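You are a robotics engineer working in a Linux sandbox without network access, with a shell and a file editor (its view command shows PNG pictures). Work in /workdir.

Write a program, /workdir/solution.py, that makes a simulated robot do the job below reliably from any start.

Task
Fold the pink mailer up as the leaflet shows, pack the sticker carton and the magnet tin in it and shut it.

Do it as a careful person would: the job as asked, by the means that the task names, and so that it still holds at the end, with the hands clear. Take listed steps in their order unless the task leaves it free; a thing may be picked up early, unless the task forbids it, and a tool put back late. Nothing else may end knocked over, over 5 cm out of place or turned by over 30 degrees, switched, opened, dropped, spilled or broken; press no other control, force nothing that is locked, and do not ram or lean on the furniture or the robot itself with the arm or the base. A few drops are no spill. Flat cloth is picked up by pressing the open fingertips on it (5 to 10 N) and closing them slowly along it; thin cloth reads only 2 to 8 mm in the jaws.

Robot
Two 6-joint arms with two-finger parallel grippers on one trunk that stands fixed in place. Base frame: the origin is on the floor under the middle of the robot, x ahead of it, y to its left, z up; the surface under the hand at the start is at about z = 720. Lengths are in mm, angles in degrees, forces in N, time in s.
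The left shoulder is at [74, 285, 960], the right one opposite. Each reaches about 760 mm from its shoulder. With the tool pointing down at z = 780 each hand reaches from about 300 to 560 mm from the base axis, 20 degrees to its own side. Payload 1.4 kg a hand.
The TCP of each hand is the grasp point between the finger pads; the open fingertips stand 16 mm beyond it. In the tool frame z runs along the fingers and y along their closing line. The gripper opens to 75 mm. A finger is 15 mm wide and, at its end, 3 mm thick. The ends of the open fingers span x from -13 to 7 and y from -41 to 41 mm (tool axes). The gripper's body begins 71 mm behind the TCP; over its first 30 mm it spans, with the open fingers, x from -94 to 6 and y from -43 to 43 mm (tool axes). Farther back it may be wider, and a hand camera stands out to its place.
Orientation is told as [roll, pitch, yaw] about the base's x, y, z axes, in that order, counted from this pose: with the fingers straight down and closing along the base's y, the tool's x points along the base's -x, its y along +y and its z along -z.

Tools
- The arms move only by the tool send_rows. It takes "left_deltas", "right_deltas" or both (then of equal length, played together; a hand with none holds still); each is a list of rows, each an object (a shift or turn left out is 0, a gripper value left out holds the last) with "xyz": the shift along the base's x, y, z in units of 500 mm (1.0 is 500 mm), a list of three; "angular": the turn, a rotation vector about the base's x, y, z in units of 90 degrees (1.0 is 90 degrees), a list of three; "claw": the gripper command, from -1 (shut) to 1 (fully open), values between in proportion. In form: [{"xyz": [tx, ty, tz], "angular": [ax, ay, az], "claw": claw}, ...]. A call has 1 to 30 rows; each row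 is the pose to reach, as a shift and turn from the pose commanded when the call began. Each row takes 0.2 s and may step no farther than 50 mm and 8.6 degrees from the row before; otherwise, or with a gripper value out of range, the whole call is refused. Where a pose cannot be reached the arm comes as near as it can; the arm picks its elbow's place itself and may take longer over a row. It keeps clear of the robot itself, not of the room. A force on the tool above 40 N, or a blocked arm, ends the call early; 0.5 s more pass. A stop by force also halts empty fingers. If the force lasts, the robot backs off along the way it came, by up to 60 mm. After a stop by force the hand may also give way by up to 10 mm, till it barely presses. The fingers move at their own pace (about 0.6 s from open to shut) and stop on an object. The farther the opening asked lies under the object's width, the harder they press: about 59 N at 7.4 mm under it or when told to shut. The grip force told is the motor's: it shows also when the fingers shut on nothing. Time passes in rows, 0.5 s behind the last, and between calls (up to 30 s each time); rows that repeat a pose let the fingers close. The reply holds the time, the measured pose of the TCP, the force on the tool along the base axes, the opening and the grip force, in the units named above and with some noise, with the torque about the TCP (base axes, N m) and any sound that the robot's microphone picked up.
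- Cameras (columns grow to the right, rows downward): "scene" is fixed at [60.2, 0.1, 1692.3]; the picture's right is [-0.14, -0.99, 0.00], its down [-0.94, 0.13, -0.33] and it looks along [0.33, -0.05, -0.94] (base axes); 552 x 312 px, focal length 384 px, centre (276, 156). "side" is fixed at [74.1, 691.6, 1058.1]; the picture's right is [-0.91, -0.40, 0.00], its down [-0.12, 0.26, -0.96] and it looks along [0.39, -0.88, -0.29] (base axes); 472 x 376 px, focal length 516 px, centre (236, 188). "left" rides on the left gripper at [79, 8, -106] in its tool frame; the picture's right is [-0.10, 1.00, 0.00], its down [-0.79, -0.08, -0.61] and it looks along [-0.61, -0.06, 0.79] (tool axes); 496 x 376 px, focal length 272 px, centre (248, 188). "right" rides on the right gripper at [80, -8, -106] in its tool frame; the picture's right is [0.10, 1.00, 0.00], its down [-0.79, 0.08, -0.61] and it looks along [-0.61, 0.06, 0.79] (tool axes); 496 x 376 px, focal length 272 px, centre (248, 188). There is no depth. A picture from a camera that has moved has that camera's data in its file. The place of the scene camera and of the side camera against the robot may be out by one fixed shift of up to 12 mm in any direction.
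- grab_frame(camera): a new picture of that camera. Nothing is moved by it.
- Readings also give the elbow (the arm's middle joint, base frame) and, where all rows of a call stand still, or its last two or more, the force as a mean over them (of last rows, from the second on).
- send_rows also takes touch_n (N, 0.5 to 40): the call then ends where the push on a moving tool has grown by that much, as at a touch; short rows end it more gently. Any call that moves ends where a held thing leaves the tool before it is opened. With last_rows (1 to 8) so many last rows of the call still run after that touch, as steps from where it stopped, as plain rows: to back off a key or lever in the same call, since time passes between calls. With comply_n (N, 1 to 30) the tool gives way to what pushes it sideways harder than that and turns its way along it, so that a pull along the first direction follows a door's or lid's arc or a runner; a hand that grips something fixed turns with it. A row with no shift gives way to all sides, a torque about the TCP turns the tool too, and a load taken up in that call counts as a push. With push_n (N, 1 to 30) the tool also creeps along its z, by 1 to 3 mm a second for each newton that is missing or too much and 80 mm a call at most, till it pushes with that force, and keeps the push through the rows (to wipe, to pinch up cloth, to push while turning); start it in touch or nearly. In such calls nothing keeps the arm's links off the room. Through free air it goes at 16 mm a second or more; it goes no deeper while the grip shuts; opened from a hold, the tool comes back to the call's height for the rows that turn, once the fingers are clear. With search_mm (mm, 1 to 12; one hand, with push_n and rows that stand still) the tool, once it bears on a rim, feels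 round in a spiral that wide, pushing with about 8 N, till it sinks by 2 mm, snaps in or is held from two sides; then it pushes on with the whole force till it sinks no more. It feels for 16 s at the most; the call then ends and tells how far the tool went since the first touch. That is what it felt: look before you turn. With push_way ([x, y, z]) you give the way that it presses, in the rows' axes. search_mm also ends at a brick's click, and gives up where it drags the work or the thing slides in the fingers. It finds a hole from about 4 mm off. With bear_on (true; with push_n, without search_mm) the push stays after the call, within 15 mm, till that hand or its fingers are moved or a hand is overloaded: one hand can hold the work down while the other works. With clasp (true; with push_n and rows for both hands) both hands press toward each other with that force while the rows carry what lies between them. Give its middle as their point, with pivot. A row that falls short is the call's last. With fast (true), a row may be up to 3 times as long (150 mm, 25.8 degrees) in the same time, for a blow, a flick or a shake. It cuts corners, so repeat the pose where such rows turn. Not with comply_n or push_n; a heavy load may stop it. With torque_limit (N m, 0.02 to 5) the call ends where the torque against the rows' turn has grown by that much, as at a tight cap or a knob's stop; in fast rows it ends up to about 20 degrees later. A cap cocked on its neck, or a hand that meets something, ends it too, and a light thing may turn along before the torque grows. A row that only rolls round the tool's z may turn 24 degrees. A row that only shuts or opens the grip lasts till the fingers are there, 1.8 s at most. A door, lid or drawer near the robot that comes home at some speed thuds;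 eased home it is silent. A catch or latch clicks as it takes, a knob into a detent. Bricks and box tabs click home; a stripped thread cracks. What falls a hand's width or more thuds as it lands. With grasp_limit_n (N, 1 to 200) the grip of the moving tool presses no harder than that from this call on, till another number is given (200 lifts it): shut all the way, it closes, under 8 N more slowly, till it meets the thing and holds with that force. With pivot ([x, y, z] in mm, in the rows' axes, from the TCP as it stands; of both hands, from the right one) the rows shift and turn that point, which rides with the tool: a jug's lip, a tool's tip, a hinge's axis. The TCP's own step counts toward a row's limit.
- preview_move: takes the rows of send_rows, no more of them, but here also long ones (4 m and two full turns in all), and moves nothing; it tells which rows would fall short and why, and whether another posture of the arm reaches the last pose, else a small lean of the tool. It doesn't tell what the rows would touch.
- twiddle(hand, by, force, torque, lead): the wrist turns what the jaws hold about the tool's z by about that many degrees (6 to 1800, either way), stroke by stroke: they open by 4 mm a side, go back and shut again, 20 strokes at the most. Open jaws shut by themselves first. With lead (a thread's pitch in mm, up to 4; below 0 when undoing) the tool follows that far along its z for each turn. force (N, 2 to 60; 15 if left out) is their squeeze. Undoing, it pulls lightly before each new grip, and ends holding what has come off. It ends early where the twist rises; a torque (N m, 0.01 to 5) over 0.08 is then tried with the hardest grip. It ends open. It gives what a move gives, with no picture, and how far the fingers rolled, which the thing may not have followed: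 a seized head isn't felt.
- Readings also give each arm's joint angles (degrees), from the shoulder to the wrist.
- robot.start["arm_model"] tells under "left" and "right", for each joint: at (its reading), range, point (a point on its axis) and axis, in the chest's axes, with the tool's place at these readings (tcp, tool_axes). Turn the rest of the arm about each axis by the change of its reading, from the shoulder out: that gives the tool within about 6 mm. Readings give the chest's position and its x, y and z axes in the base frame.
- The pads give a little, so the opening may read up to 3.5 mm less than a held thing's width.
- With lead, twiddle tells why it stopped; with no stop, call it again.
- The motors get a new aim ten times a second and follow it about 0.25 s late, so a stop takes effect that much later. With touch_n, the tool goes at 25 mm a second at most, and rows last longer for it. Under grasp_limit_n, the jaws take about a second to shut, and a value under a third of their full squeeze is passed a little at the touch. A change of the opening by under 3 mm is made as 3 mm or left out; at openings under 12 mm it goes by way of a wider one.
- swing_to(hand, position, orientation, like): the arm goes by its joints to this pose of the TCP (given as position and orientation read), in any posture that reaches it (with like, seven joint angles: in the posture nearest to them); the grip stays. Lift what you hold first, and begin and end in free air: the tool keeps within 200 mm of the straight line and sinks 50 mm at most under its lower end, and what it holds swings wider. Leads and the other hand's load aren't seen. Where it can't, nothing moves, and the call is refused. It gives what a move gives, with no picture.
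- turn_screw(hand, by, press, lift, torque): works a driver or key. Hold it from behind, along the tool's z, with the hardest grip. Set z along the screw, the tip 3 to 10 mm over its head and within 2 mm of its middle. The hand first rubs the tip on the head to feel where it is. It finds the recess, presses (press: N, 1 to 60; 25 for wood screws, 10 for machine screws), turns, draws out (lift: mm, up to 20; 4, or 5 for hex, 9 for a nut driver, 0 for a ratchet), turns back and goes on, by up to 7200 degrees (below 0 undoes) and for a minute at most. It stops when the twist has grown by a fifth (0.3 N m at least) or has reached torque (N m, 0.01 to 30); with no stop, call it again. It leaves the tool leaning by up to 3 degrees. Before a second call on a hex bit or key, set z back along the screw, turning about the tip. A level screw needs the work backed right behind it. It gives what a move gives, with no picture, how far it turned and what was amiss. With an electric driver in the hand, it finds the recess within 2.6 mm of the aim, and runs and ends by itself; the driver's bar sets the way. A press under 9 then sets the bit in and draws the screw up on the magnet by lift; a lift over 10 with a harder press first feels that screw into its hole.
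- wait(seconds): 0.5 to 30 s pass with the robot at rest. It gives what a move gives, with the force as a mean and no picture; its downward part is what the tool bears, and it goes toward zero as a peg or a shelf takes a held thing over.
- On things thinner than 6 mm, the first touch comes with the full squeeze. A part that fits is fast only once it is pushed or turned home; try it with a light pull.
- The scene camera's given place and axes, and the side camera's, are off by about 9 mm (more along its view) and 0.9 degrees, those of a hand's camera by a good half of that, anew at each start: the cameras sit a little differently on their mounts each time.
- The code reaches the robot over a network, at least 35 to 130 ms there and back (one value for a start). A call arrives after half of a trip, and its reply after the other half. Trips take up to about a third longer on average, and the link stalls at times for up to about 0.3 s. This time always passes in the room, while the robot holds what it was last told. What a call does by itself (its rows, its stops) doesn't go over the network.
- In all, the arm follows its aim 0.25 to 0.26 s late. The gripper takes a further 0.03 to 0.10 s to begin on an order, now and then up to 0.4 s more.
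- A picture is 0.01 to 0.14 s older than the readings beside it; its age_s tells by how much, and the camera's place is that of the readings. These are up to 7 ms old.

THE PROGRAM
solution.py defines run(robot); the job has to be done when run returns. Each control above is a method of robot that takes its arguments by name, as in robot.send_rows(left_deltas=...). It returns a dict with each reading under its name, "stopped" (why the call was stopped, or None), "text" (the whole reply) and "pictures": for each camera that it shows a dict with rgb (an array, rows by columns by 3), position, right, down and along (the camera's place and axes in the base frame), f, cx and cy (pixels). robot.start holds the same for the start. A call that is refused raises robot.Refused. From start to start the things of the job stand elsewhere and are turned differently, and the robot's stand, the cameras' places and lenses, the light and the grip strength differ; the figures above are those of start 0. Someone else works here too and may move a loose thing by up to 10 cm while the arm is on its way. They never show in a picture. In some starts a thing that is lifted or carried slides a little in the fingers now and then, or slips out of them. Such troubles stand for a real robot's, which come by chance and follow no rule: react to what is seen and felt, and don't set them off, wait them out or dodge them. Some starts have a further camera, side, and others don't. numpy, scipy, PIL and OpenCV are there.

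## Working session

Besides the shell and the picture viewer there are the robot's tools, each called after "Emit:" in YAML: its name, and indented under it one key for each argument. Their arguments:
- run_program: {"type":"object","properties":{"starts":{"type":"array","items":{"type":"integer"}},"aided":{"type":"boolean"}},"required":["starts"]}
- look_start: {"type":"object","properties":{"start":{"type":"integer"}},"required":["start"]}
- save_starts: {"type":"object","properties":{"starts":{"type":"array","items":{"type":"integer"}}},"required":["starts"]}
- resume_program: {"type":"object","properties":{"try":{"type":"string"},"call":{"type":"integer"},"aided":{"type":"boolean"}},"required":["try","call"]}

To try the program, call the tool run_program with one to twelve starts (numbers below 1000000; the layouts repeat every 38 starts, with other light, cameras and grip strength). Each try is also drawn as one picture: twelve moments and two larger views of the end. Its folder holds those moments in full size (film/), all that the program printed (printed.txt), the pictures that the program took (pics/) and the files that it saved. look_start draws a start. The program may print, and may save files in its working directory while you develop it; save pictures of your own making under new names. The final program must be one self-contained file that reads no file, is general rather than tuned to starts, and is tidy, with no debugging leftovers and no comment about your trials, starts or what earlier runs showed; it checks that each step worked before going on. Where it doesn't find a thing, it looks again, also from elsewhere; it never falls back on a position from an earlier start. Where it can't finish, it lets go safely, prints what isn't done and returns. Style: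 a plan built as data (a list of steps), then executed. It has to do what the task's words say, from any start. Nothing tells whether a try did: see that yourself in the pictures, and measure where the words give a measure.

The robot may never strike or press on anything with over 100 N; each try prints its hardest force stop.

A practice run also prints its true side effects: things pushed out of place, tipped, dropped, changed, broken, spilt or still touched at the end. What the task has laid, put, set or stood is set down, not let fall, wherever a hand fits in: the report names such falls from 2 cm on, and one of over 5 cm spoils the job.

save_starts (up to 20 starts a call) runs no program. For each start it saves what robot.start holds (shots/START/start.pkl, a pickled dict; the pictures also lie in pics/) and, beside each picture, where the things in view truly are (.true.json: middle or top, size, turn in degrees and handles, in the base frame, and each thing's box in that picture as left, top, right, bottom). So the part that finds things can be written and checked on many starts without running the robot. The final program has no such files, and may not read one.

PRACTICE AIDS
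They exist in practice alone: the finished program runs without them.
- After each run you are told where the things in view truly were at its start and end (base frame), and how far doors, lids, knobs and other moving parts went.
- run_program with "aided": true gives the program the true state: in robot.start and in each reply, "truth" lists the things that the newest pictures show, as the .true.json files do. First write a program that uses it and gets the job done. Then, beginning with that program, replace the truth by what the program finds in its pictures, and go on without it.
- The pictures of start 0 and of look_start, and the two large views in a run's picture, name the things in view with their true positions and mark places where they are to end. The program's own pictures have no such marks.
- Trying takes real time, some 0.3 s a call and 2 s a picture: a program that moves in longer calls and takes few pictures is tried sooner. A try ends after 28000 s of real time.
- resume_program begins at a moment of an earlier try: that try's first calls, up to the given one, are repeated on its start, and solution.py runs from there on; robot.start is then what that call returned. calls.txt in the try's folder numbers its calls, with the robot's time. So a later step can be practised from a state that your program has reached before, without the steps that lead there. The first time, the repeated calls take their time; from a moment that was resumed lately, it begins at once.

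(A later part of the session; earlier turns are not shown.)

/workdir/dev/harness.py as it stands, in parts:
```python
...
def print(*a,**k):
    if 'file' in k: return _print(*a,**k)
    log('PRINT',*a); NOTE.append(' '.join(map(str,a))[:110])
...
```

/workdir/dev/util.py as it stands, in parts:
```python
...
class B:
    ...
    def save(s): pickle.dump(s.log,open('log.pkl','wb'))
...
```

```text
truly, at the end (base frame, mm): pink mailer middle [409.0, -13.0, 721.0], turned -116.0 degrees; sticker carton middle [423.0, 6.0, 731.0], turned 153.0 degrees; pink mailer inside top [412.0, -15.0, 723.0], turned -116.0 degrees; magnet tin middle [394.0, -50.0, 731.0], turned -173.0 degrees; pink mailer right wall top middle [369.0, -94.0, 781.0], turned to 88.8 degrees (shut 90.0, open 0.0); pink mailer right outer wall middle [367.0, -97.0, 751.0], turned to 89.5 degrees (shut 90.0, open 0.0); pink mailer right back ear middle [397.0, -108.0, 749.0], turned to 89.5 degrees (shut 90.0, open 0.0); pink mailer right inner wall middle [371.0, -91.0, 752.0], turned to 90.5 degrees (shut 90.0, open 0.0); pink mailer right lid wing middle [374.0, -86.0, 757.0], turned to 92.5 degrees (shut 90.0, open 0.0); pink mailer right front ear middle [340.0, -80.0, 750.0], turned to 89.5 degrees (shut 90.0, open 0.0); pink mailer left front ear middle [420.0, 82.0, 750.0], turned to 89.5 degrees (shut 90.0, open 0.0); pink mailer left wall top middle [449.0, 68.0, 780.0], turned to 92.8 degrees (shut 90.0, open 0.0); pink mailer left outer wall middle [450.0, 71.0, 751.0], turned to 89.5 degrees (shut 90.0, open 0.0); pink mailer left inner wall middle [447.0, 64.0, 751.0], turned to 86.5 degrees (shut 90.0, open 0.0); pink mailer left lid wing middle [446.0, 59.0, 757.0], turned to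 91.5 degrees (shut 90.0, open 0.0); pink mailer lid middle [409.0, -14.0, 778.0], turned to 91.5 degrees (shut 90.0, open 0.0)
truly, parts that move: pink mailer right back ear turns from 90 (shut) to 0 (open) degrees: 0 at the start, -76.2 to 164.7 on the way, 89.5 at the end; pink mailer right wall top turns from 90 (shut) to 0 (open) degrees: 0 at the start, 0 to 99.2 on the way, 88.8 at the end; pink mailer right inner wall turns from 90 (shut) to 0 (open) degrees: 0 at the start, 0 to 109.2 on the way, 90.5 at the end; pink mailer right outer wall turns from 90 (shut) to 0 (open) degrees: -0 at the start, -0 to 90.4 on the way, 89.5 at the end; pink mailer left front ear turns from 90 (shut) to 0 (open) degrees: -0 at the start, -77.5 to 170.8 on the way, 89.5 at the end; pink mailer front wall turns from 90 (shut) to 0 (open) degrees: 0 at the start, 0 to 160.9 on the way, 89.5 at the end; pink mailer right lid wing turns from 90 (shut) to 0 (open) degrees: 0 at the start, -0.1 to 171.7 on the way, 92.5 at the end; pink mailer left outer wall turns from 90 (shut) to 0 (open) degrees: -0 at the start, -0 to 90.4 on the way, 89.5 at the end
The mailer is folded, packed and shut.

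start 399: the program ran to its end; ended at 1073 s after 770 calls; force stops 0; side effects: none; picture: runs/092_start399/film.png
truly, at the start (base frame, mm): pink mailer middle [436.0, -38.0, 721.0], turned -84.0 degrees; sticker carton middle [576.0, 327.0, 728.0], turned -65.0 degrees; pink mailer inside top [440.0, -37.0, 723.0], turned -84.0 degrees; magnet tin middle [585.0, -243.0, 728.0], turned -157.0 degrees; pink mailer right inner wall middle [457.0, -225.0, 721.0], turned to 0.0 degrees (shut 90.0, open 0.0); pink mailer right front ear middle [365.0, -161.0, 721.0], turned to 0.0 degrees (shut 90.0, open 0.0); pink mailer right wall top middle [453.0, -193.0, 721.0], turned to 0.0 degrees (shut 90.0, open 0.0); pink mailer right outer wall middle [450.0, -160.0, 721.0], turned to -0.0 degrees (shut 90.0, open 0.0); pink mailer left inner wall middle [415.0, 149.0, 721.0], turned to 0.0 degrees (shut 90.0, open 0.0)
truly, at the end (base frame, mm): pink mailer middle [411.0, -10.0, 721.0], turned -116.0 degrees; sticker carton middle [430.0, 9.0, 731.0], turned -25.0 degrees; pink mailer inside top [414.0, -11.0, 723.0], turned -116.0 degrees; magnet tin middle [394.0, -47.0, 731.0], turned -92.0 degrees; pink mailer right wall top middle [372.0, -91.0, 781.0], turned to 89.7 degrees (shut 90.0, open 0.0); pink mailer right outer wall middle [370.0, -94.0, 751.0], turned to 89.5 degrees (shut 90.0, open 0.0); pink mailer right back ear middle [400.0, -104.0, 749.0], turned to 89.5 degrees (shut 90.0, open 0.0); pink mailer right inner wall middle [373.0, -88.0, 752.0], turned to 89.6 degrees (shut 90.0, open 0.0); pink mailer right lid wing middle [376.0, -83.0, 757.0], turned to 93.8 degrees (shut 90.0, open 0.0); pink mailer right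 front ear middle [343.0, -77.0, 750.0], turned to 89.5 degrees (shut 90.0, open 0.0); pink mailer left front ear middle [421.0, 85.0, 750.0], turned to 89.5 degrees (shut 90.0, open 0.0); pink mailer left wall top middle [450.0, 72.0, 780.0], turned to 92.8 degrees (shut 90.0, open 0.0); pink mailer left outer wall middle [451.0, 75.0, 751.0], turned to 89.5 degrees (shut 90.0, open 0.0); pink mailer left inner wall middle [448.0, 68.0, 751.0], turned to 86.5 degrees (shut 90.0, open 0.0); pink mailer left lid wing middle [446.0, 63.0, 757.0], turned to 91.7 degrees (shut 90.0, open 0.0); pink mailer left back ear middle [478.0, 58.0, 749.0], turned to 89.5 degrees (shut 90.0, open 0.0)
truly, parts that move: pink mailer right inner wall turns from 90 (shut) to 0 (open) degrees: 0 at the start, 0 to 107.3 on the way, 89.6 at the end; pink mailer right front ear turns from 90 (shut) to 0 (open) degrees: 0 at the start, -78.1 to 172 on the way, 89.5 at the end; pink mailer right wall top turns from 90 (shut) to 0 (open) degrees: 0 at the start, 0 to 98.8 on the way, 89.7 at the end; pink mailer right outer wall turns from 90 (shut) to 0 (open) degrees: -0 at the start, -0 to 90.4 on the way, 89.5 at the end; pink mailer left inner wall turns from 90 (shut) to 0 (open) degrees: 0 at the start, -0.1 to 106.8 on the way, 86.5 at the end; pink mailer left wall top turns from 90 (shut) to 0 (open) degrees: 0 at the start, 0 to 98.2 on the way, 92.8 at the end; pink mailer left front ear turns from 90 (shut) to 0 (open) degrees: -0 at the start, -78.1 to 171.1 on the way, 89.5 at the end; pink mailer left outer wall turns from 90 (shut) to 0 (open) degrees: -0 at the start, -0.2 to 90.4 on the way, 89.5 at the end
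The mailer is folded, packed and shut.

start 402: the program ran to its end; ended at 1047 s after 729 calls; force stops 0; side effects: none; picture: runs/092_start402/film.png
truly, at the start (base frame, mm): pink mailer middle [427.0, -3.0, 721.0], turned -49.0 degrees; sticker carton middle [397.0, 290.0, 728.0], turned -168.0 degrees; pink mailer inside top [430.0, 0.0, 723.0], turned -49.0 degrees; magnet tin middle [482.0, -347.0, 728.0], turned 67.0 degrees; pink mailer left inner wall middle [303.0, 139.0, 721.0], turned to 0.0 degrees (shut 90.0, open 0.0); pink mailer left wall top middle [324.0, 114.0, 721.0], turned to 0.0 degrees (shut 90.0, open 0.0); pink mailer left outer wall middle [346.0, 90.0, 721.0], turned to -0.0 degrees (shut 90.0, open 0.0); pink mailer left front ear middle [288.0, 28.0, 721.0], turned to -0.0 degrees (shut 90.0, open 0.0); pink mailer left back ear middle [415.0, 140.0, 721.0], turned to 0.0 degrees (shut 90.0, open 0.0); pink mailer front wall middle [363.0, -59.0, 721.0], turned to 0.0 degrees (shut 90.0, open 0.0); pink mailer right front ear middle [439.0, -145.0, 721.0], turned to -0.0 degrees (shut 90.0, open 0.0); pink mailer left lid wing middle [487.0, 188.0, 721.0], turned to 0.0 degrees (shut 90.0, open 0.0); pink mailer back wall middle [492.0, 54.0, 721.0], turned to -0.0 degrees (shut 90.0, open 0.0); pink mailer right outer wall middle [508.0, -95.0, 721.0], turned to -0.0 degrees (shut 90.0, open 0.0); pink mailer right wall top middle [530.0, -120.0, 721.0], turned to 0.0 degrees (shut 90.0, open 0.0); pink mailer lid middle [555.0, 110.0, 721.0], turned to -0.0 degrees (shut 90.0, open 0.0)
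truly, at the end (base frame, mm): pink mailer middle [408.0, -15.0, 721.0], turned -115.0 degrees; sticker carton middle [425.0, 2.0, 731.0], turned 156.0 degrees; pink mailer inside top [412.0, -17.0, 723.0], turned -115.0 degrees; magnet tin middle [391.0, -50.0, 731.0], turned 127.0 degrees; pink mailer right wall top middle [370.0, -97.0, 780.0], turned to 91.1 degrees (shut 90.0, open 0.0); pink mailer right outer wall middle [369.0, -100.0, 751.0], turned to 89.5 degrees (shut 90.0, open 0.0); pink mailer right back ear middle [399.0, -110.0, 749.0], turned to 89.5 degrees (shut 90.0, open 0.0); pink mailer right inner wall middle [372.0, -94.0, 751.0], turned to 88.2 degrees (shut 90.0, open 0.0); pink mailer right front ear middle [341.0, -84.0, 750.0], turned to 89.5 degrees (shut 90.0, open 0.0); pink mailer right lid wing middle [376.0, -86.0, 757.0], turned to 100.3 degrees (shut 90.0, open 0.0); pink mailer left front ear middle [417.0, 80.0, 750.0], turned to 89.5 degrees (shut 90.0, open 0.0); pink mailer left wall top middle [446.0, 67.0, 780.0], turned to 93.2 degrees (shut 90.0, open 0.0); pink mailer left outer wall middle [447.0, 70.0, 751.0], turned to 89.5 degrees (shut 90.0, open 0.0); pink mailer left inner wall middle [444.0, 63.0, 751.0], turned to 86.1 degrees (shut 90.0, open 0.0); pink mailer left lid wing middle [443.0, 59.0, 757.0], turned to 90.9 degrees (shut 90.0, open 0.0); pink mailer lid middle [409.0, -16.0, 778.0], turned to 91.5 degrees (shut 90.0, open 0.0)
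truly, parts that move: pink mailer left inner wall turns from 90 (shut) to 0 (open) degrees: 0 at the start, 0 to 108.6 on the way, 86.1 at the end; pink mailer left wall top turns from 90 (shut) to 0 (open) degrees: 0 at the start, 0 to 99.4 on the way, 93.2 at the end; pink mailer left outer wall turns from 90 (shut) to 0 (open) degrees: -0 at the start, -0 to 90.4 on the way, 89.5 at the end; pink mailer left front ear turns from 90 (shut) to 0 (open) degrees: -0 at the start, -77.1 to 170.6 on the way, 89.5 at the end; pink mailer left back ear turns from 90 (shut) to 0 (open) degrees: 0 at the start, -78.5 to 159.6 on the way, 89.5 at the end; pink mailer front wall turns from 90 (shut) to 0 (open) degrees: 0 at the start, 0 to 160.9 on the way, 89.5 at the end; pink mailer right front ear turns from 90 (shut) to 0 (open) degrees: -0 at the start, -77.1 to 172 on the way, 89.5 at the end; pink mailer left lid wing turns from 90 (shut) to 0 (open) degrees: 0 at the start, -0.1 to 172 on the way, 90.9 at the end
The mailer is folded, packed and shut.

start 405: the program ran to its end; ended at 1079 s after 703 calls; force stops 0; side effects: none; picture: runs/092_start405/film.png
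truly, at the start (base frame, mm): pink mailer middle [426.0, -136.0, 721.0], turned -125.0 degrees; sticker carton middle [526.0, 240.0, 728.0], turned 123.0 degrees; pink mailer inside top [430.0, -138.0, 723.0], turned -125.0 degrees; magnet tin middle [519.0, -422.0, 728.0], turned 86.0 degrees; pink mailer left front ear middle [424.0, 7.0, 721.0], turned to -0.0 degrees (shut 90.0, open 0.0); pink mailer front wall middle [356.0, -87.0, 721.0], turned to 0.0 degrees (shut 90.0, open 0.0); pink mailer left outer wall middle [498.0, -36.0, 721.0], turned to -0.0 degrees (shut 90.0, open 0.0); pink mailer left wall top middle [516.0, -9.0, 721.0], turned to 0.0 degrees (shut 90.0, open 0.0); pink mailer left inner wall middle [535.0, 17.0, 721.0], turned to 0.0 degrees (shut 90.0, open 0.0); pink mailer right front ear middle [291.0, -181.0, 721.0], turned to -0.0 degrees (shut 90.0, open 0.0); pink mailer left back ear middle [562.0, -91.0, 721.0], turned to 0.0 degrees (shut 90.0, open 0.0); pink mailer right inner wall middle [318.0, -290.0, 721.0], turned to 0.0 degrees (shut 90.0, open 0.0); pink mailer back wall middle [497.0, -186.0, 721.0], turned to -0.0 degrees (shut 90.0, open 0.0); pink mailer right outer wall middle [355.0, -237.0, 721.0], turned to -0.0 degrees (shut 90.0, open 0.0); pink mailer right wall top middle [336.0, -263.0, 721.0], turned to 0.0 degrees (shut 90.0, open 0.0); pink mailer right back ear middle [429.0, -279.0, 721.0], turned to 0.0 degrees (shut 90.0, open 0.0)
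truly, at the end (base frame, mm): pink mailer middle [415.0, -6.0, 721.0], turned -114.0 degrees; sticker carton middle [430.0, 11.0, 731.0], turned 155.0 degrees; pink mailer inside top [418.0, -8.0, 723.0], turned -114.0 degrees; magnet tin middle [396.0, -45.0, 731.0], turned 150.0 degrees; pink mailer right wall top middle [378.0, -89.0, 781.0], turned to 90.1 degrees (shut 90.0, open 0.0); pink mailer right outer wall middle [376.0, -92.0, 751.0], turned to 89.5 degrees (shut 90.0, open 0.0); pink mailer right back ear middle [406.0, -101.0, 749.0], turned to 89.5 degrees (shut 90.0, open 0.0); pink mailer right inner wall middle [379.0, -85.0, 752.0], turned to 89.2 degrees (shut 90.0, open 0.0); pink mailer right lid wing middle [382.0, -81.0, 756.0], turned to 90.7 degrees (shut 90.0, open 0.0); pink mailer right front ear middle [349.0, -76.0, 750.0], turned to 89.5 degrees (shut 90.0, open 0.0); pink mailer left front ear middle [422.0, 89.0, 750.0], turned to 89.5 degrees (shut 90.0, open 0.0); pink mailer left wall top middle [452.0, 76.0, 780.0], turned to 93.6 degrees (shut 90.0, open 0.0); pink mailer left outer wall middle [453.0, 79.0, 751.0], turned to 89.5 degrees (shut 90.0, open 0.0); pink mailer left inner wall middle [450.0, 72.0, 751.0], turned to 85.6 degrees (shut 90.0, open 0.0); pink mailer left lid wing middle [448.0, 67.0, 757.0], turned to 92.9 degrees (shut 90.0, open 0.0); pink mailer front wall middle [363.0, 17.0, 751.0], turned to 89.3 degrees (shut 90.0, open 0.0)
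truly, parts that move: pink mailer left front ear turns from 90 (shut) to 0 (open) degrees: -0 at the start, -77.3 to 166.2 on the way, 89.5 at the end; pink mailer front wall turns from 90 (shut) to 0 (open) degrees: 0 at the start, 0 to 160.9 on the way, 89.3 at the end; pink mailer left outer wall turns from 90 (shut) to 0 (open) degrees: -0 at the start, -0 to 90.4 on the way, 89.5 at the end; pink mailer left wall top turns from 90 (shut) to 0 (open) degrees: 0 at the start, 0 to 99.4 on the way, 93.6 at the end; pink mailer left inner wall turns from 90 (shut) to 0 (open) degrees: 0 at the start, 0 to 104.6 on the way, 85.6 at the end; pink mailer right front ear turns from 90 (shut) to 0 (open) degrees: -0 at the start, -77.3 to 169.8 on the way, 89.5 at the end; pink mailer left back ear turns from 90 (shut) to 0 (open) degrees: 0 at the start, -78.6 to 164.8 on the way, 89.5 at the end; pink mailer right inner wall turns from 90 (shut) to 0 (open) degrees: 0 at the start, -0.1 to 109.5 on the way, 89.2 at the end
The mailer is folded, packed and shut.

start 408: the program ran to its end; ended at 1096 s after 729 calls; force stops 0; side effects: none; picture: runs/092_start408/film.png
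truly, at the start (base frame, mm): pink mailer middle [469.0, -82.0, 721.0], turned 17.0 degrees; sticker carton middle [552.0, 241.0, 728.0], turned 44.0 degrees; pink mailer inside top [468.0, -78.0, 723.0], turned 17.0 degrees; magnet tin middle [490.0, -306.0, 728.0], turned 112.0 degrees; pink mailer tuck flap middle [397.0, 158.0, 721.0], turned to 0.0 degrees (shut 90.0, open 0.0); pink mailer left front ear middle [384.0, -196.0, 721.0], turned to -0.0 degrees (shut 90.0, open 0.0)
truly, at the end (base frame, mm): pink mailer middle [410.0, -9.0, 721.0], turned -116.0 degrees; sticker carton middle [427.0, 10.0, 731.0], turned -26.0 degrees; pink mailer inside top [413.0, -11.0, 723.0], turned -116.0 degrees; magnet tin middle [394.0, -46.0, 731.0], turned 176.0 degrees; pink mailer right wall top middle [370.0, -90.0, 780.0], turned to 93.5 degrees (shut 90.0, open 0.0); pink mailer right outer wall middle [369.0, -93.0, 751.0], turned to 89.5 degrees (shut 90.0, open 0.0); pink mailer right inner wall middle [372.0, -87.0, 751.0], turned to 85.8 degrees (shut 90.0, open 0.0); pink mailer right lid wing middle [374.0, -83.0, 756.0], turned to 90.2 degrees (shut 90.0, open 0.0); pink mailer left front ear middle [421.0, 86.0, 750.0], turned to 89.5 degrees (shut 90.0, open 0.0); pink mailer left wall top middle [449.0, 72.0, 780.0], turned to 92.9 degrees (shut 90.0, open 0.0); pink mailer left outer wall middle [451.0, 75.0, 751.0], turned to 89.5 degrees (shut 90.0, open 0.0); pink mailer left inner wall middle [448.0, 68.0, 751.0], turned to 86.4 degrees (shut 90.0, open 0.0); pink mailer left lid wing middle [446.0, 64.0, 757.0], turned to 90.4 degrees (shut 90.0, open 0.0); pink mailer front wall middle [359.0, 16.0, 751.0], turned to 89.5 degrees (shut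 90.0, open 0.0); pink mailer left back ear middle [477.0, 58.0, 749.0], turned to 89.5 degrees (shut 90.0, open 0.0); pink mailer tuck flap middle [361.0, 14.0, 750.0], turned to 88.0 degrees (shut 90.0, open 0.0)
truly, parts that move: pink mailer tuck flap turns from 90 (shut) to 0 (open) degrees: 0 at the start, 0 to 129.2 on the way, 88 at the end; pink mailer left front ear turns from 90 (shut) to 0 (open) degrees: -0 at the start, -78.9 to 172 on the way, 89.5 at the end; pink mailer lid turns from 90 (shut) to 0 (open) degrees: -0 at the start, -73 to 91.5 on the way, 91.5 at the end; pink mailer left lid wing turns from 90 (shut) to 0 (open) degrees: 0 at the start, 0 to 172 on the way, 90.4 at the end; pink mailer right lid wing turns from 90 (shut) to 0 (open) degrees: 0 at the start, -0.1 to 171.4 on the way, 90.2 at the end; pink mailer left inner wall turns from 90 (shut) to 0 (open) degrees: -0 at the start, -0 to 106.8 on the way, 86.4 at the end; pink mailer left wall top turns from 90 (shut) to 0 (open) degrees: -0 at the start, -0 to 98.7 on the way, 92.9 at the end; pink mailer left outer wall turns from 90 (shut) to 0 (open) degrees: -0 at the start, -0 to 90.4 on the way, 89.5 at the end
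The mailer is folded, packed and shut.

start 411: the program ran to its end; ended at 1067 s after 729 calls; force stops 0; side effects: none; picture: runs/092_start411/film.png
truly, at the start (base frame, mm): pink mailer middle [292.0, -237.0, 721.0], turned -68.0 degrees; sticker carton middle [407.0, 162.0, 728.0], turned 159.0 degrees; pink mailer inside top [296.0, -236.0, 723.0], turned -68.0 degrees; magnet tin middle [434.0, -470.0, 728.0], turned 88.0 degrees; pink mailer right front ear middle [257.0, -375.0, 721.0], turned to -0.0 degrees (shut 90.0, open 0.0); pink mailer right inner wall middle [363.0, -411.0, 721.0], turned to 0.0 degrees (shut 90.0, open 0.0); pink mailer right wall top middle [351.0, -381.0, 721.0], turned to 0.0 degrees (shut 90.0, open 0.0); pink mailer right outer wall middle [339.0, -351.0, 721.0], turned to -0.0 degrees (shut 90.0, open 0.0); pink mailer front wall middle [213.0, -269.0, 721.0], turned to 0.0 degrees (shut 90.0, open 0.0); long wall middle [463.0, 280.0, 542.0], turned -90.0 degrees
truly, at the end (base frame, mm): pink mailer middle [408.0, -7.0, 721.0], turned -115.0 degrees; sticker carton middle [425.0, 9.0, 731.0], turned 155.0 degrees; pink mailer inside top [411.0, -9.0, 723.0], turned -115.0 degrees; magnet tin middle [391.0, -48.0, 731.0], turned 149.0 degrees; pink mailer right wall top middle [370.0, -89.0, 781.0], turned to 87.9 degrees (shut 90.0, open 0.0); pink mailer right outer wall middle [368.0, -92.0, 751.0], turned to 89.5 degrees (shut 90.0, open 0.0); pink mailer right back ear middle [398.0, -102.0, 749.0], turned to 89.5 degrees (shut 90.0, open 0.0); pink mailer right inner wall middle [371.0, -86.0, 752.0], turned to 91.4 degrees (shut 90.0, open 0.0); pink mailer right lid wing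 middle [374.0, -81.0, 757.0], turned to 92.3 degrees (shut 90.0, open 0.0); pink mailer right front ear middle [341.0, -76.0, 750.0], turned to 89.5 degrees (shut 90.0, open 0.0); pink mailer left front ear middle [417.0, 88.0, 750.0], turned to 89.5 degrees (shut 90.0, open 0.0); pink mailer left wall top middle [446.0, 74.0, 780.0], turned to 93.4 degrees (shut 90.0, open 0.0); pink mailer left outer wall middle [447.0, 77.0, 751.0], turned to 89.5 degrees (shut 90.0, open 0.0); pink mailer left inner wall middle [444.0, 71.0, 751.0], turned to 85.9 degrees (shut 90.0, open 0.0); pink mailer left lid wing middle [443.0, 66.0, 757.0], turned to 91.1 degrees (shut 90.0, open 0.0); pink mailer left back ear middle [474.0, 61.0, 749.0], turned to 89.5 degrees (shut 90.0, open 0.0)
truly, parts that move: pink mailer right front ear turns from 90 (shut) to 0 (open) degrees: -0 at the start, -78.9 to 171.8 on the way, 89.5 at the end; pink mailer right inner wall turns from 90 (shut) to 0 (open) degrees: 0 at the start, 0 to 110.2 on the way, 91.4 at the end; pink mailer right wall top turns from 90 (shut) to 0 (open) degrees: 0 at the start, 0 to 99.2 on the way, 87.9 at the end; pink mailer right outer wall turns from 90 (shut) to 0 (open) degrees: -0 at the start, -0 to 90.4 on the way, 89.5 at the end; pink mailer front wall turns from 90 (shut) to 0 (open) degrees: 0 at the start, 0 to 161.6 on the way, 89.5 at the end; pink mailer right back ear turns from 90 (shut) to 0 (open) degrees: 0 at the start, -76 to 160.2 on the way, 89.5 at the end; pink mailer back wall turns from 90 (shut) to 0 (open) degrees: -0 at the start, -0 to 160.5 on the way, 90.9 at the end; pink mailer right lid wing turns from 90 (shut) to 0 (open) degrees: 0 at the start, 0 to 171.4 on the way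, 92.3 at the end
The mailer is folded, packed and shut.

start 414: the program ran to its end; ended at 1067 s after 733 calls; force stops 0; side effects: none; picture: runs/092_start414/film.png
truly, at the start (base frame, mm): pink mailer middle [451.0, -116.0, 721.0], turned -106.0 degrees; sticker carton middle [423.0, 190.0, 728.0], turned -172.0 degrees; pink mailer inside top [454.0, -117.0, 723.0], turned -106.0 degrees; magnet tin middle [469.0, -424.0, 728.0], turned 16.0 degrees; pink mailer left front ear middle [402.0, 18.0, 721.0], turned to -0.0 degrees (shut 90.0, open 0.0); pink mailer front wall middle [368.0, -91.0, 721.0], turned to 0.0 degrees (shut 90.0, open 0.0); pink mailer left outer wall middle [485.0, 2.0, 721.0], turned to -0.0 degrees (shut 90.0, open 0.0); pink mailer left wall top middle [495.0, 34.0, 721.0], turned to 0.0 degrees (shut 90.0, open 0.0); pink mailer left inner wall middle [504.0, 65.0, 721.0], turned to 0.0 degrees (shut 90.0, open 0.0); pink mailer right front ear middle [337.0, -202.0, 721.0], turned to -0.0 degrees (shut 90.0, open 0.0); pink mailer right inner wall middle [397.0, -296.0, 721.0], turned to 0.0 degrees (shut 90.0, open 0.0); pink mailer left back ear middle [564.0, -30.0, 721.0], turned to 0.0 degrees (shut 90.0, open 0.0); pink mailer right outer wall middle [416.0, -234.0, 721.0], turned to -0.0 degrees (shut 90.0, open 0.0); pink mailer back wall middle [533.0, -140.0, 721.0], turned to -0.0 degrees (shut 90.0, open 0.0); pink mailer right wall top middle [406.0, -265.0, 721.0], turned to 0.0 degrees (shut 90.0, open 0.0); pink mailer right back ear middle [499.0, -250.0, 721.0], turned to 0.0 degrees (shut 90.0, open 0.0)
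truly, at the end (base frame, mm): pink mailer middle [414.0, -13.0, 721.0], turned -114.0 degrees; sticker carton middle [429.0, 6.0, 731.0], turned 156.0 degrees; pink mailer inside top [418.0, -14.0, 723.0], turned -114.0 degrees; magnet tin middle [400.0, -51.0, 731.0], turned 80.0 degrees; pink mailer right wall top middle [378.0, -95.0, 780.0], turned to 91.8 degrees (shut 90.0, open 0.0); pink mailer right outer wall middle [377.0, -98.0, 751.0], turned to 89.5 degrees (shut 90.0, open 0.0); pink mailer right back ear middle [407.0, -108.0, 749.0], turned to 89.5 degrees (shut 90.0, open 0.0); pink mailer right inner wall middle [380.0, -92.0, 751.0], turned to 87.5 degrees (shut 90.0, open 0.0); pink mailer right front ear middle [349.0, -82.0, 750.0], turned to 89.5 degrees (shut 90.0, open 0.0); pink mailer right lid wing middle [384.0, -85.0, 757.0], turned to 99.6 degrees (shut 90.0, open 0.0); pink mailer left front ear middle [421.0, 83.0, 750.0], turned to 89.5 degrees (shut 90.0, open 0.0); pink mailer left wall top middle [450.0, 70.0, 780.0], turned to 90.5 degrees (shut 90.0, open 0.0); pink mailer left outer wall middle [452.0, 73.0, 751.0], turned to 89.5 degrees (shut 90.0, open 0.0); pink mailer left inner wall middle [449.0, 67.0, 751.0], turned to 88.8 degrees (shut 90.0, open 0.0); pink mailer left lid wing middle [448.0, 62.0, 757.0], turned to 90.8 degrees (shut 90.0, open 0.0); pink mailer left back ear middle [479.0, 58.0, 749.0], turned to 89.5 degrees (shut 90.0, open 0.0)
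truly, parts that move: pink mailer left front ear turns from 90 (shut) to 0 (open) degrees: -0 at the start, -76.6 to 164.6 on the way, 89.5 at the end; pink mailer front wall turns from 90 (shut) to 0 (open) degrees: 0 at the start, 0 to 160.7 on the way, 89.5 at the end; pink mailer left outer wall turns from 90 (shut) to 0 (open) degrees: -0 at the start, -0 to 90.4 on the way, 89.5 at the end; pink mailer left wall top turns from 90 (shut) to 0 (open) degrees: 0 at the start, 0 to 98.6 on the way, 90.5 at the end; pink mailer left inner wall turns from 90 (shut) to 0 (open) degrees: 0 at the start, 0 to 107.3 on the way, 88.8 at the end; pink mailer right front ear turns from 90 (shut) to 0 (open) degrees: -0 at the start, -76.6 to 170.2 on the way, 89.5 at the end; pink mailer right inner wall turns from 90 (shut) to 0 (open) degrees: 0 at the start, -0.1 to 107.2 on the way, 87.5 at the end; pink mailer left back ear turns from 90 (shut) to 0 (open) degrees: 0 at the start, -45.5 to 158.5 on the way, 89.5 at the end
The mailer is folded, packed and shut.
```

```bash
cd /workdir && cmp solution.py final_092.py && echo same && wc -l solution.py && ls runs | grep ^092 && ls runs/092_start384 runs/092_start384/film
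```

```text
same
1969 solution.py
092_start381
092_start384
092_start387
092_start390
092_start393
092_start396
092_start399
092_start402
092_start405
092_start408
092_start411
092_start414
runs/092_start384:
calls.txt
film
film.png
pics
printed.txt
solution.py

runs/092_start384/film:
00_0s.png
01_67s.png
02_150s.png
03_311s.png
04_432s.png
05_586s.png
06_744s.png
07_836s.png
08_935s.png
09_975s.png
10_1058s.png
11_1166s.png
```

```bash
cd /workdir && python3 -c "
import glob
from PIL import Image, ImageDraw
ds=sorted(glob.glob('runs/092_start*'))
ims=[]
for d in ds:
    f=sorted(glob.glob(d+'/film/11_*.png'))[0]
    im=Image.open(f).convert('RGB')
    print(d,im.size)
    im=im.resize((560,int(560*im.size[1]/im.size[0])))
    ImageDraw.Draw(im).text((5,5),d[-3:],fill=(255,255,0))
    ims.append(im)
w,h=ims[0].size
M=Image.new('RGB',(w*3,h*4))
for i,im in enumerate(ims): M.paste(im,((i%3)*w,(i//3)*h))
M.save('/tmp/ends_092.png')
"; for d in runs/092_start*; do cmp $d/solution.py solution.py; done; tail -n 25 runs/092_start384/printed.txt; echo ------; cat runs/092_start390/printed.txt | tail -n 25
```

```text
runs/092_start381 (640, 400)
runs/092_start384 (640, 400)
runs/092_start387 (640, 400)
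runs/092_start390 (640, 400)
runs/092_start393 (640, 400)
runs/092_start396 (640, 400)
runs/092_start399 (640, 400)
runs/092_start402 (640, 400)
runs/092_start405 (640, 400)
runs/092_start408 (640, 400)
runs/092_start411 (640, 400)
runs/092_start414 (640, 400)
Trying to raise the front wall: the right hand was stopped
The mailer is folded, packed and shut.
------
Trying to put the carton out of the way: the carton has been moved
The mailer is folded, packed and shut.
```

View /tmp/ends_092.png

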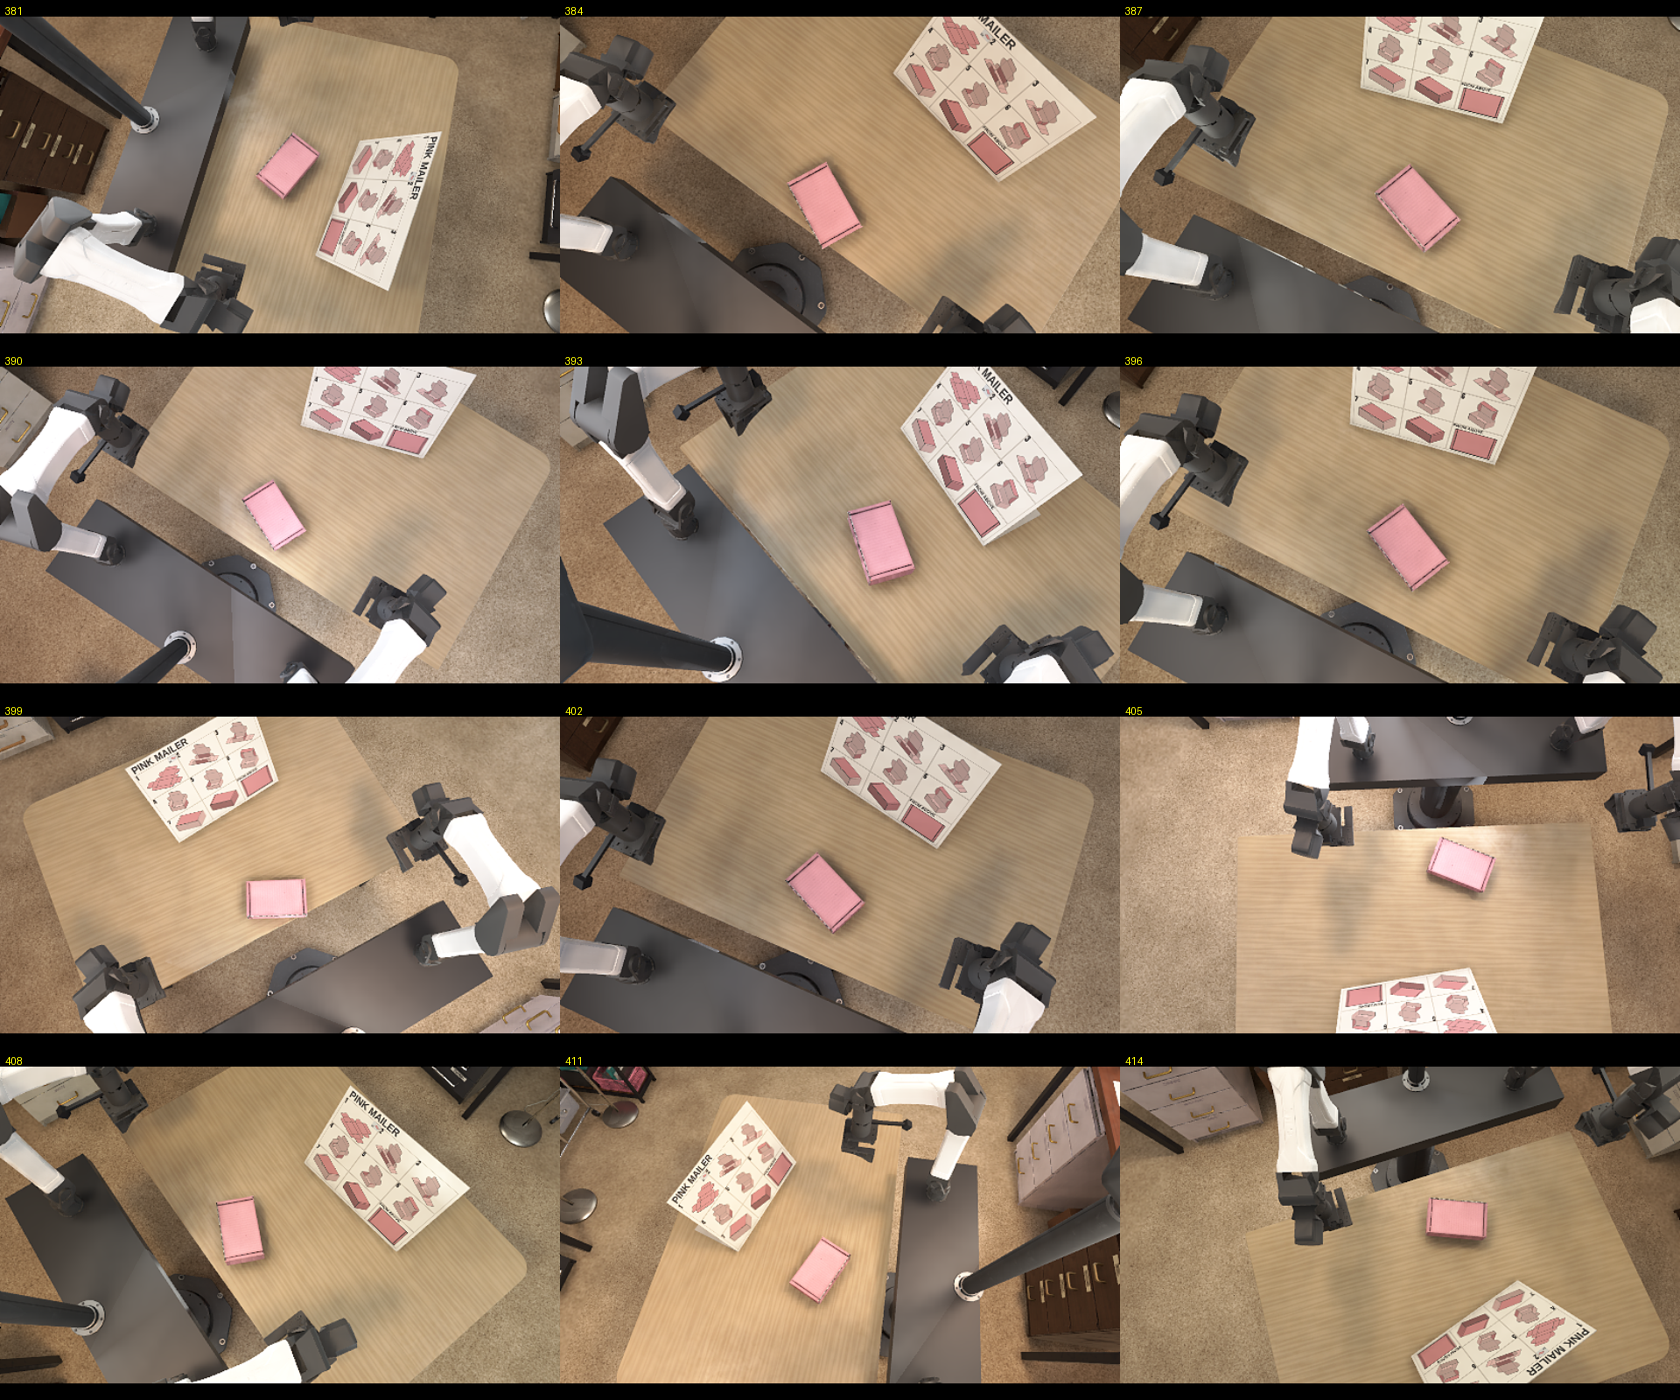

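View /workdir/runs/092_start384/film.png

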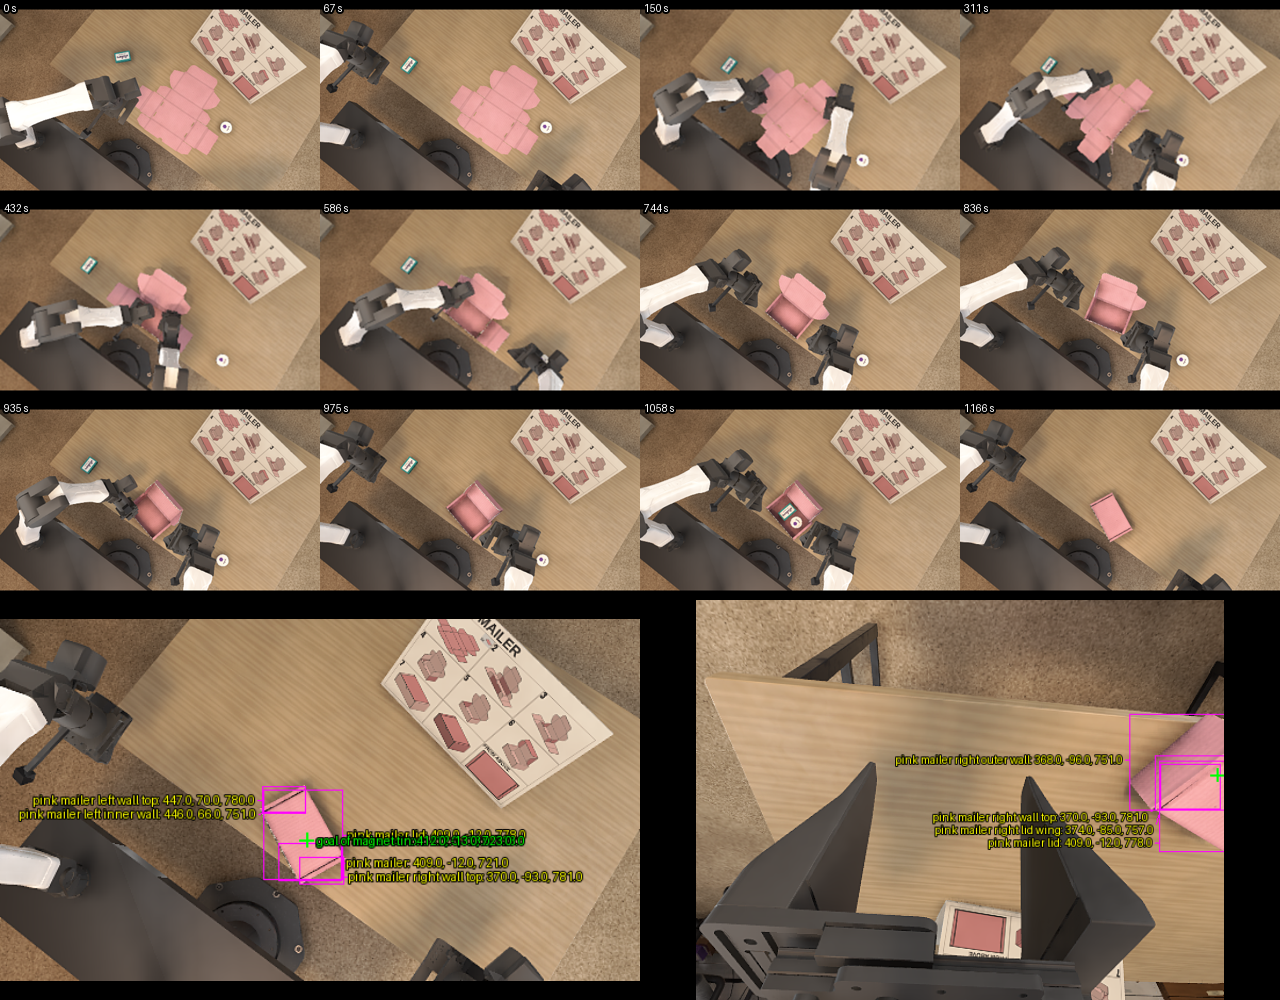

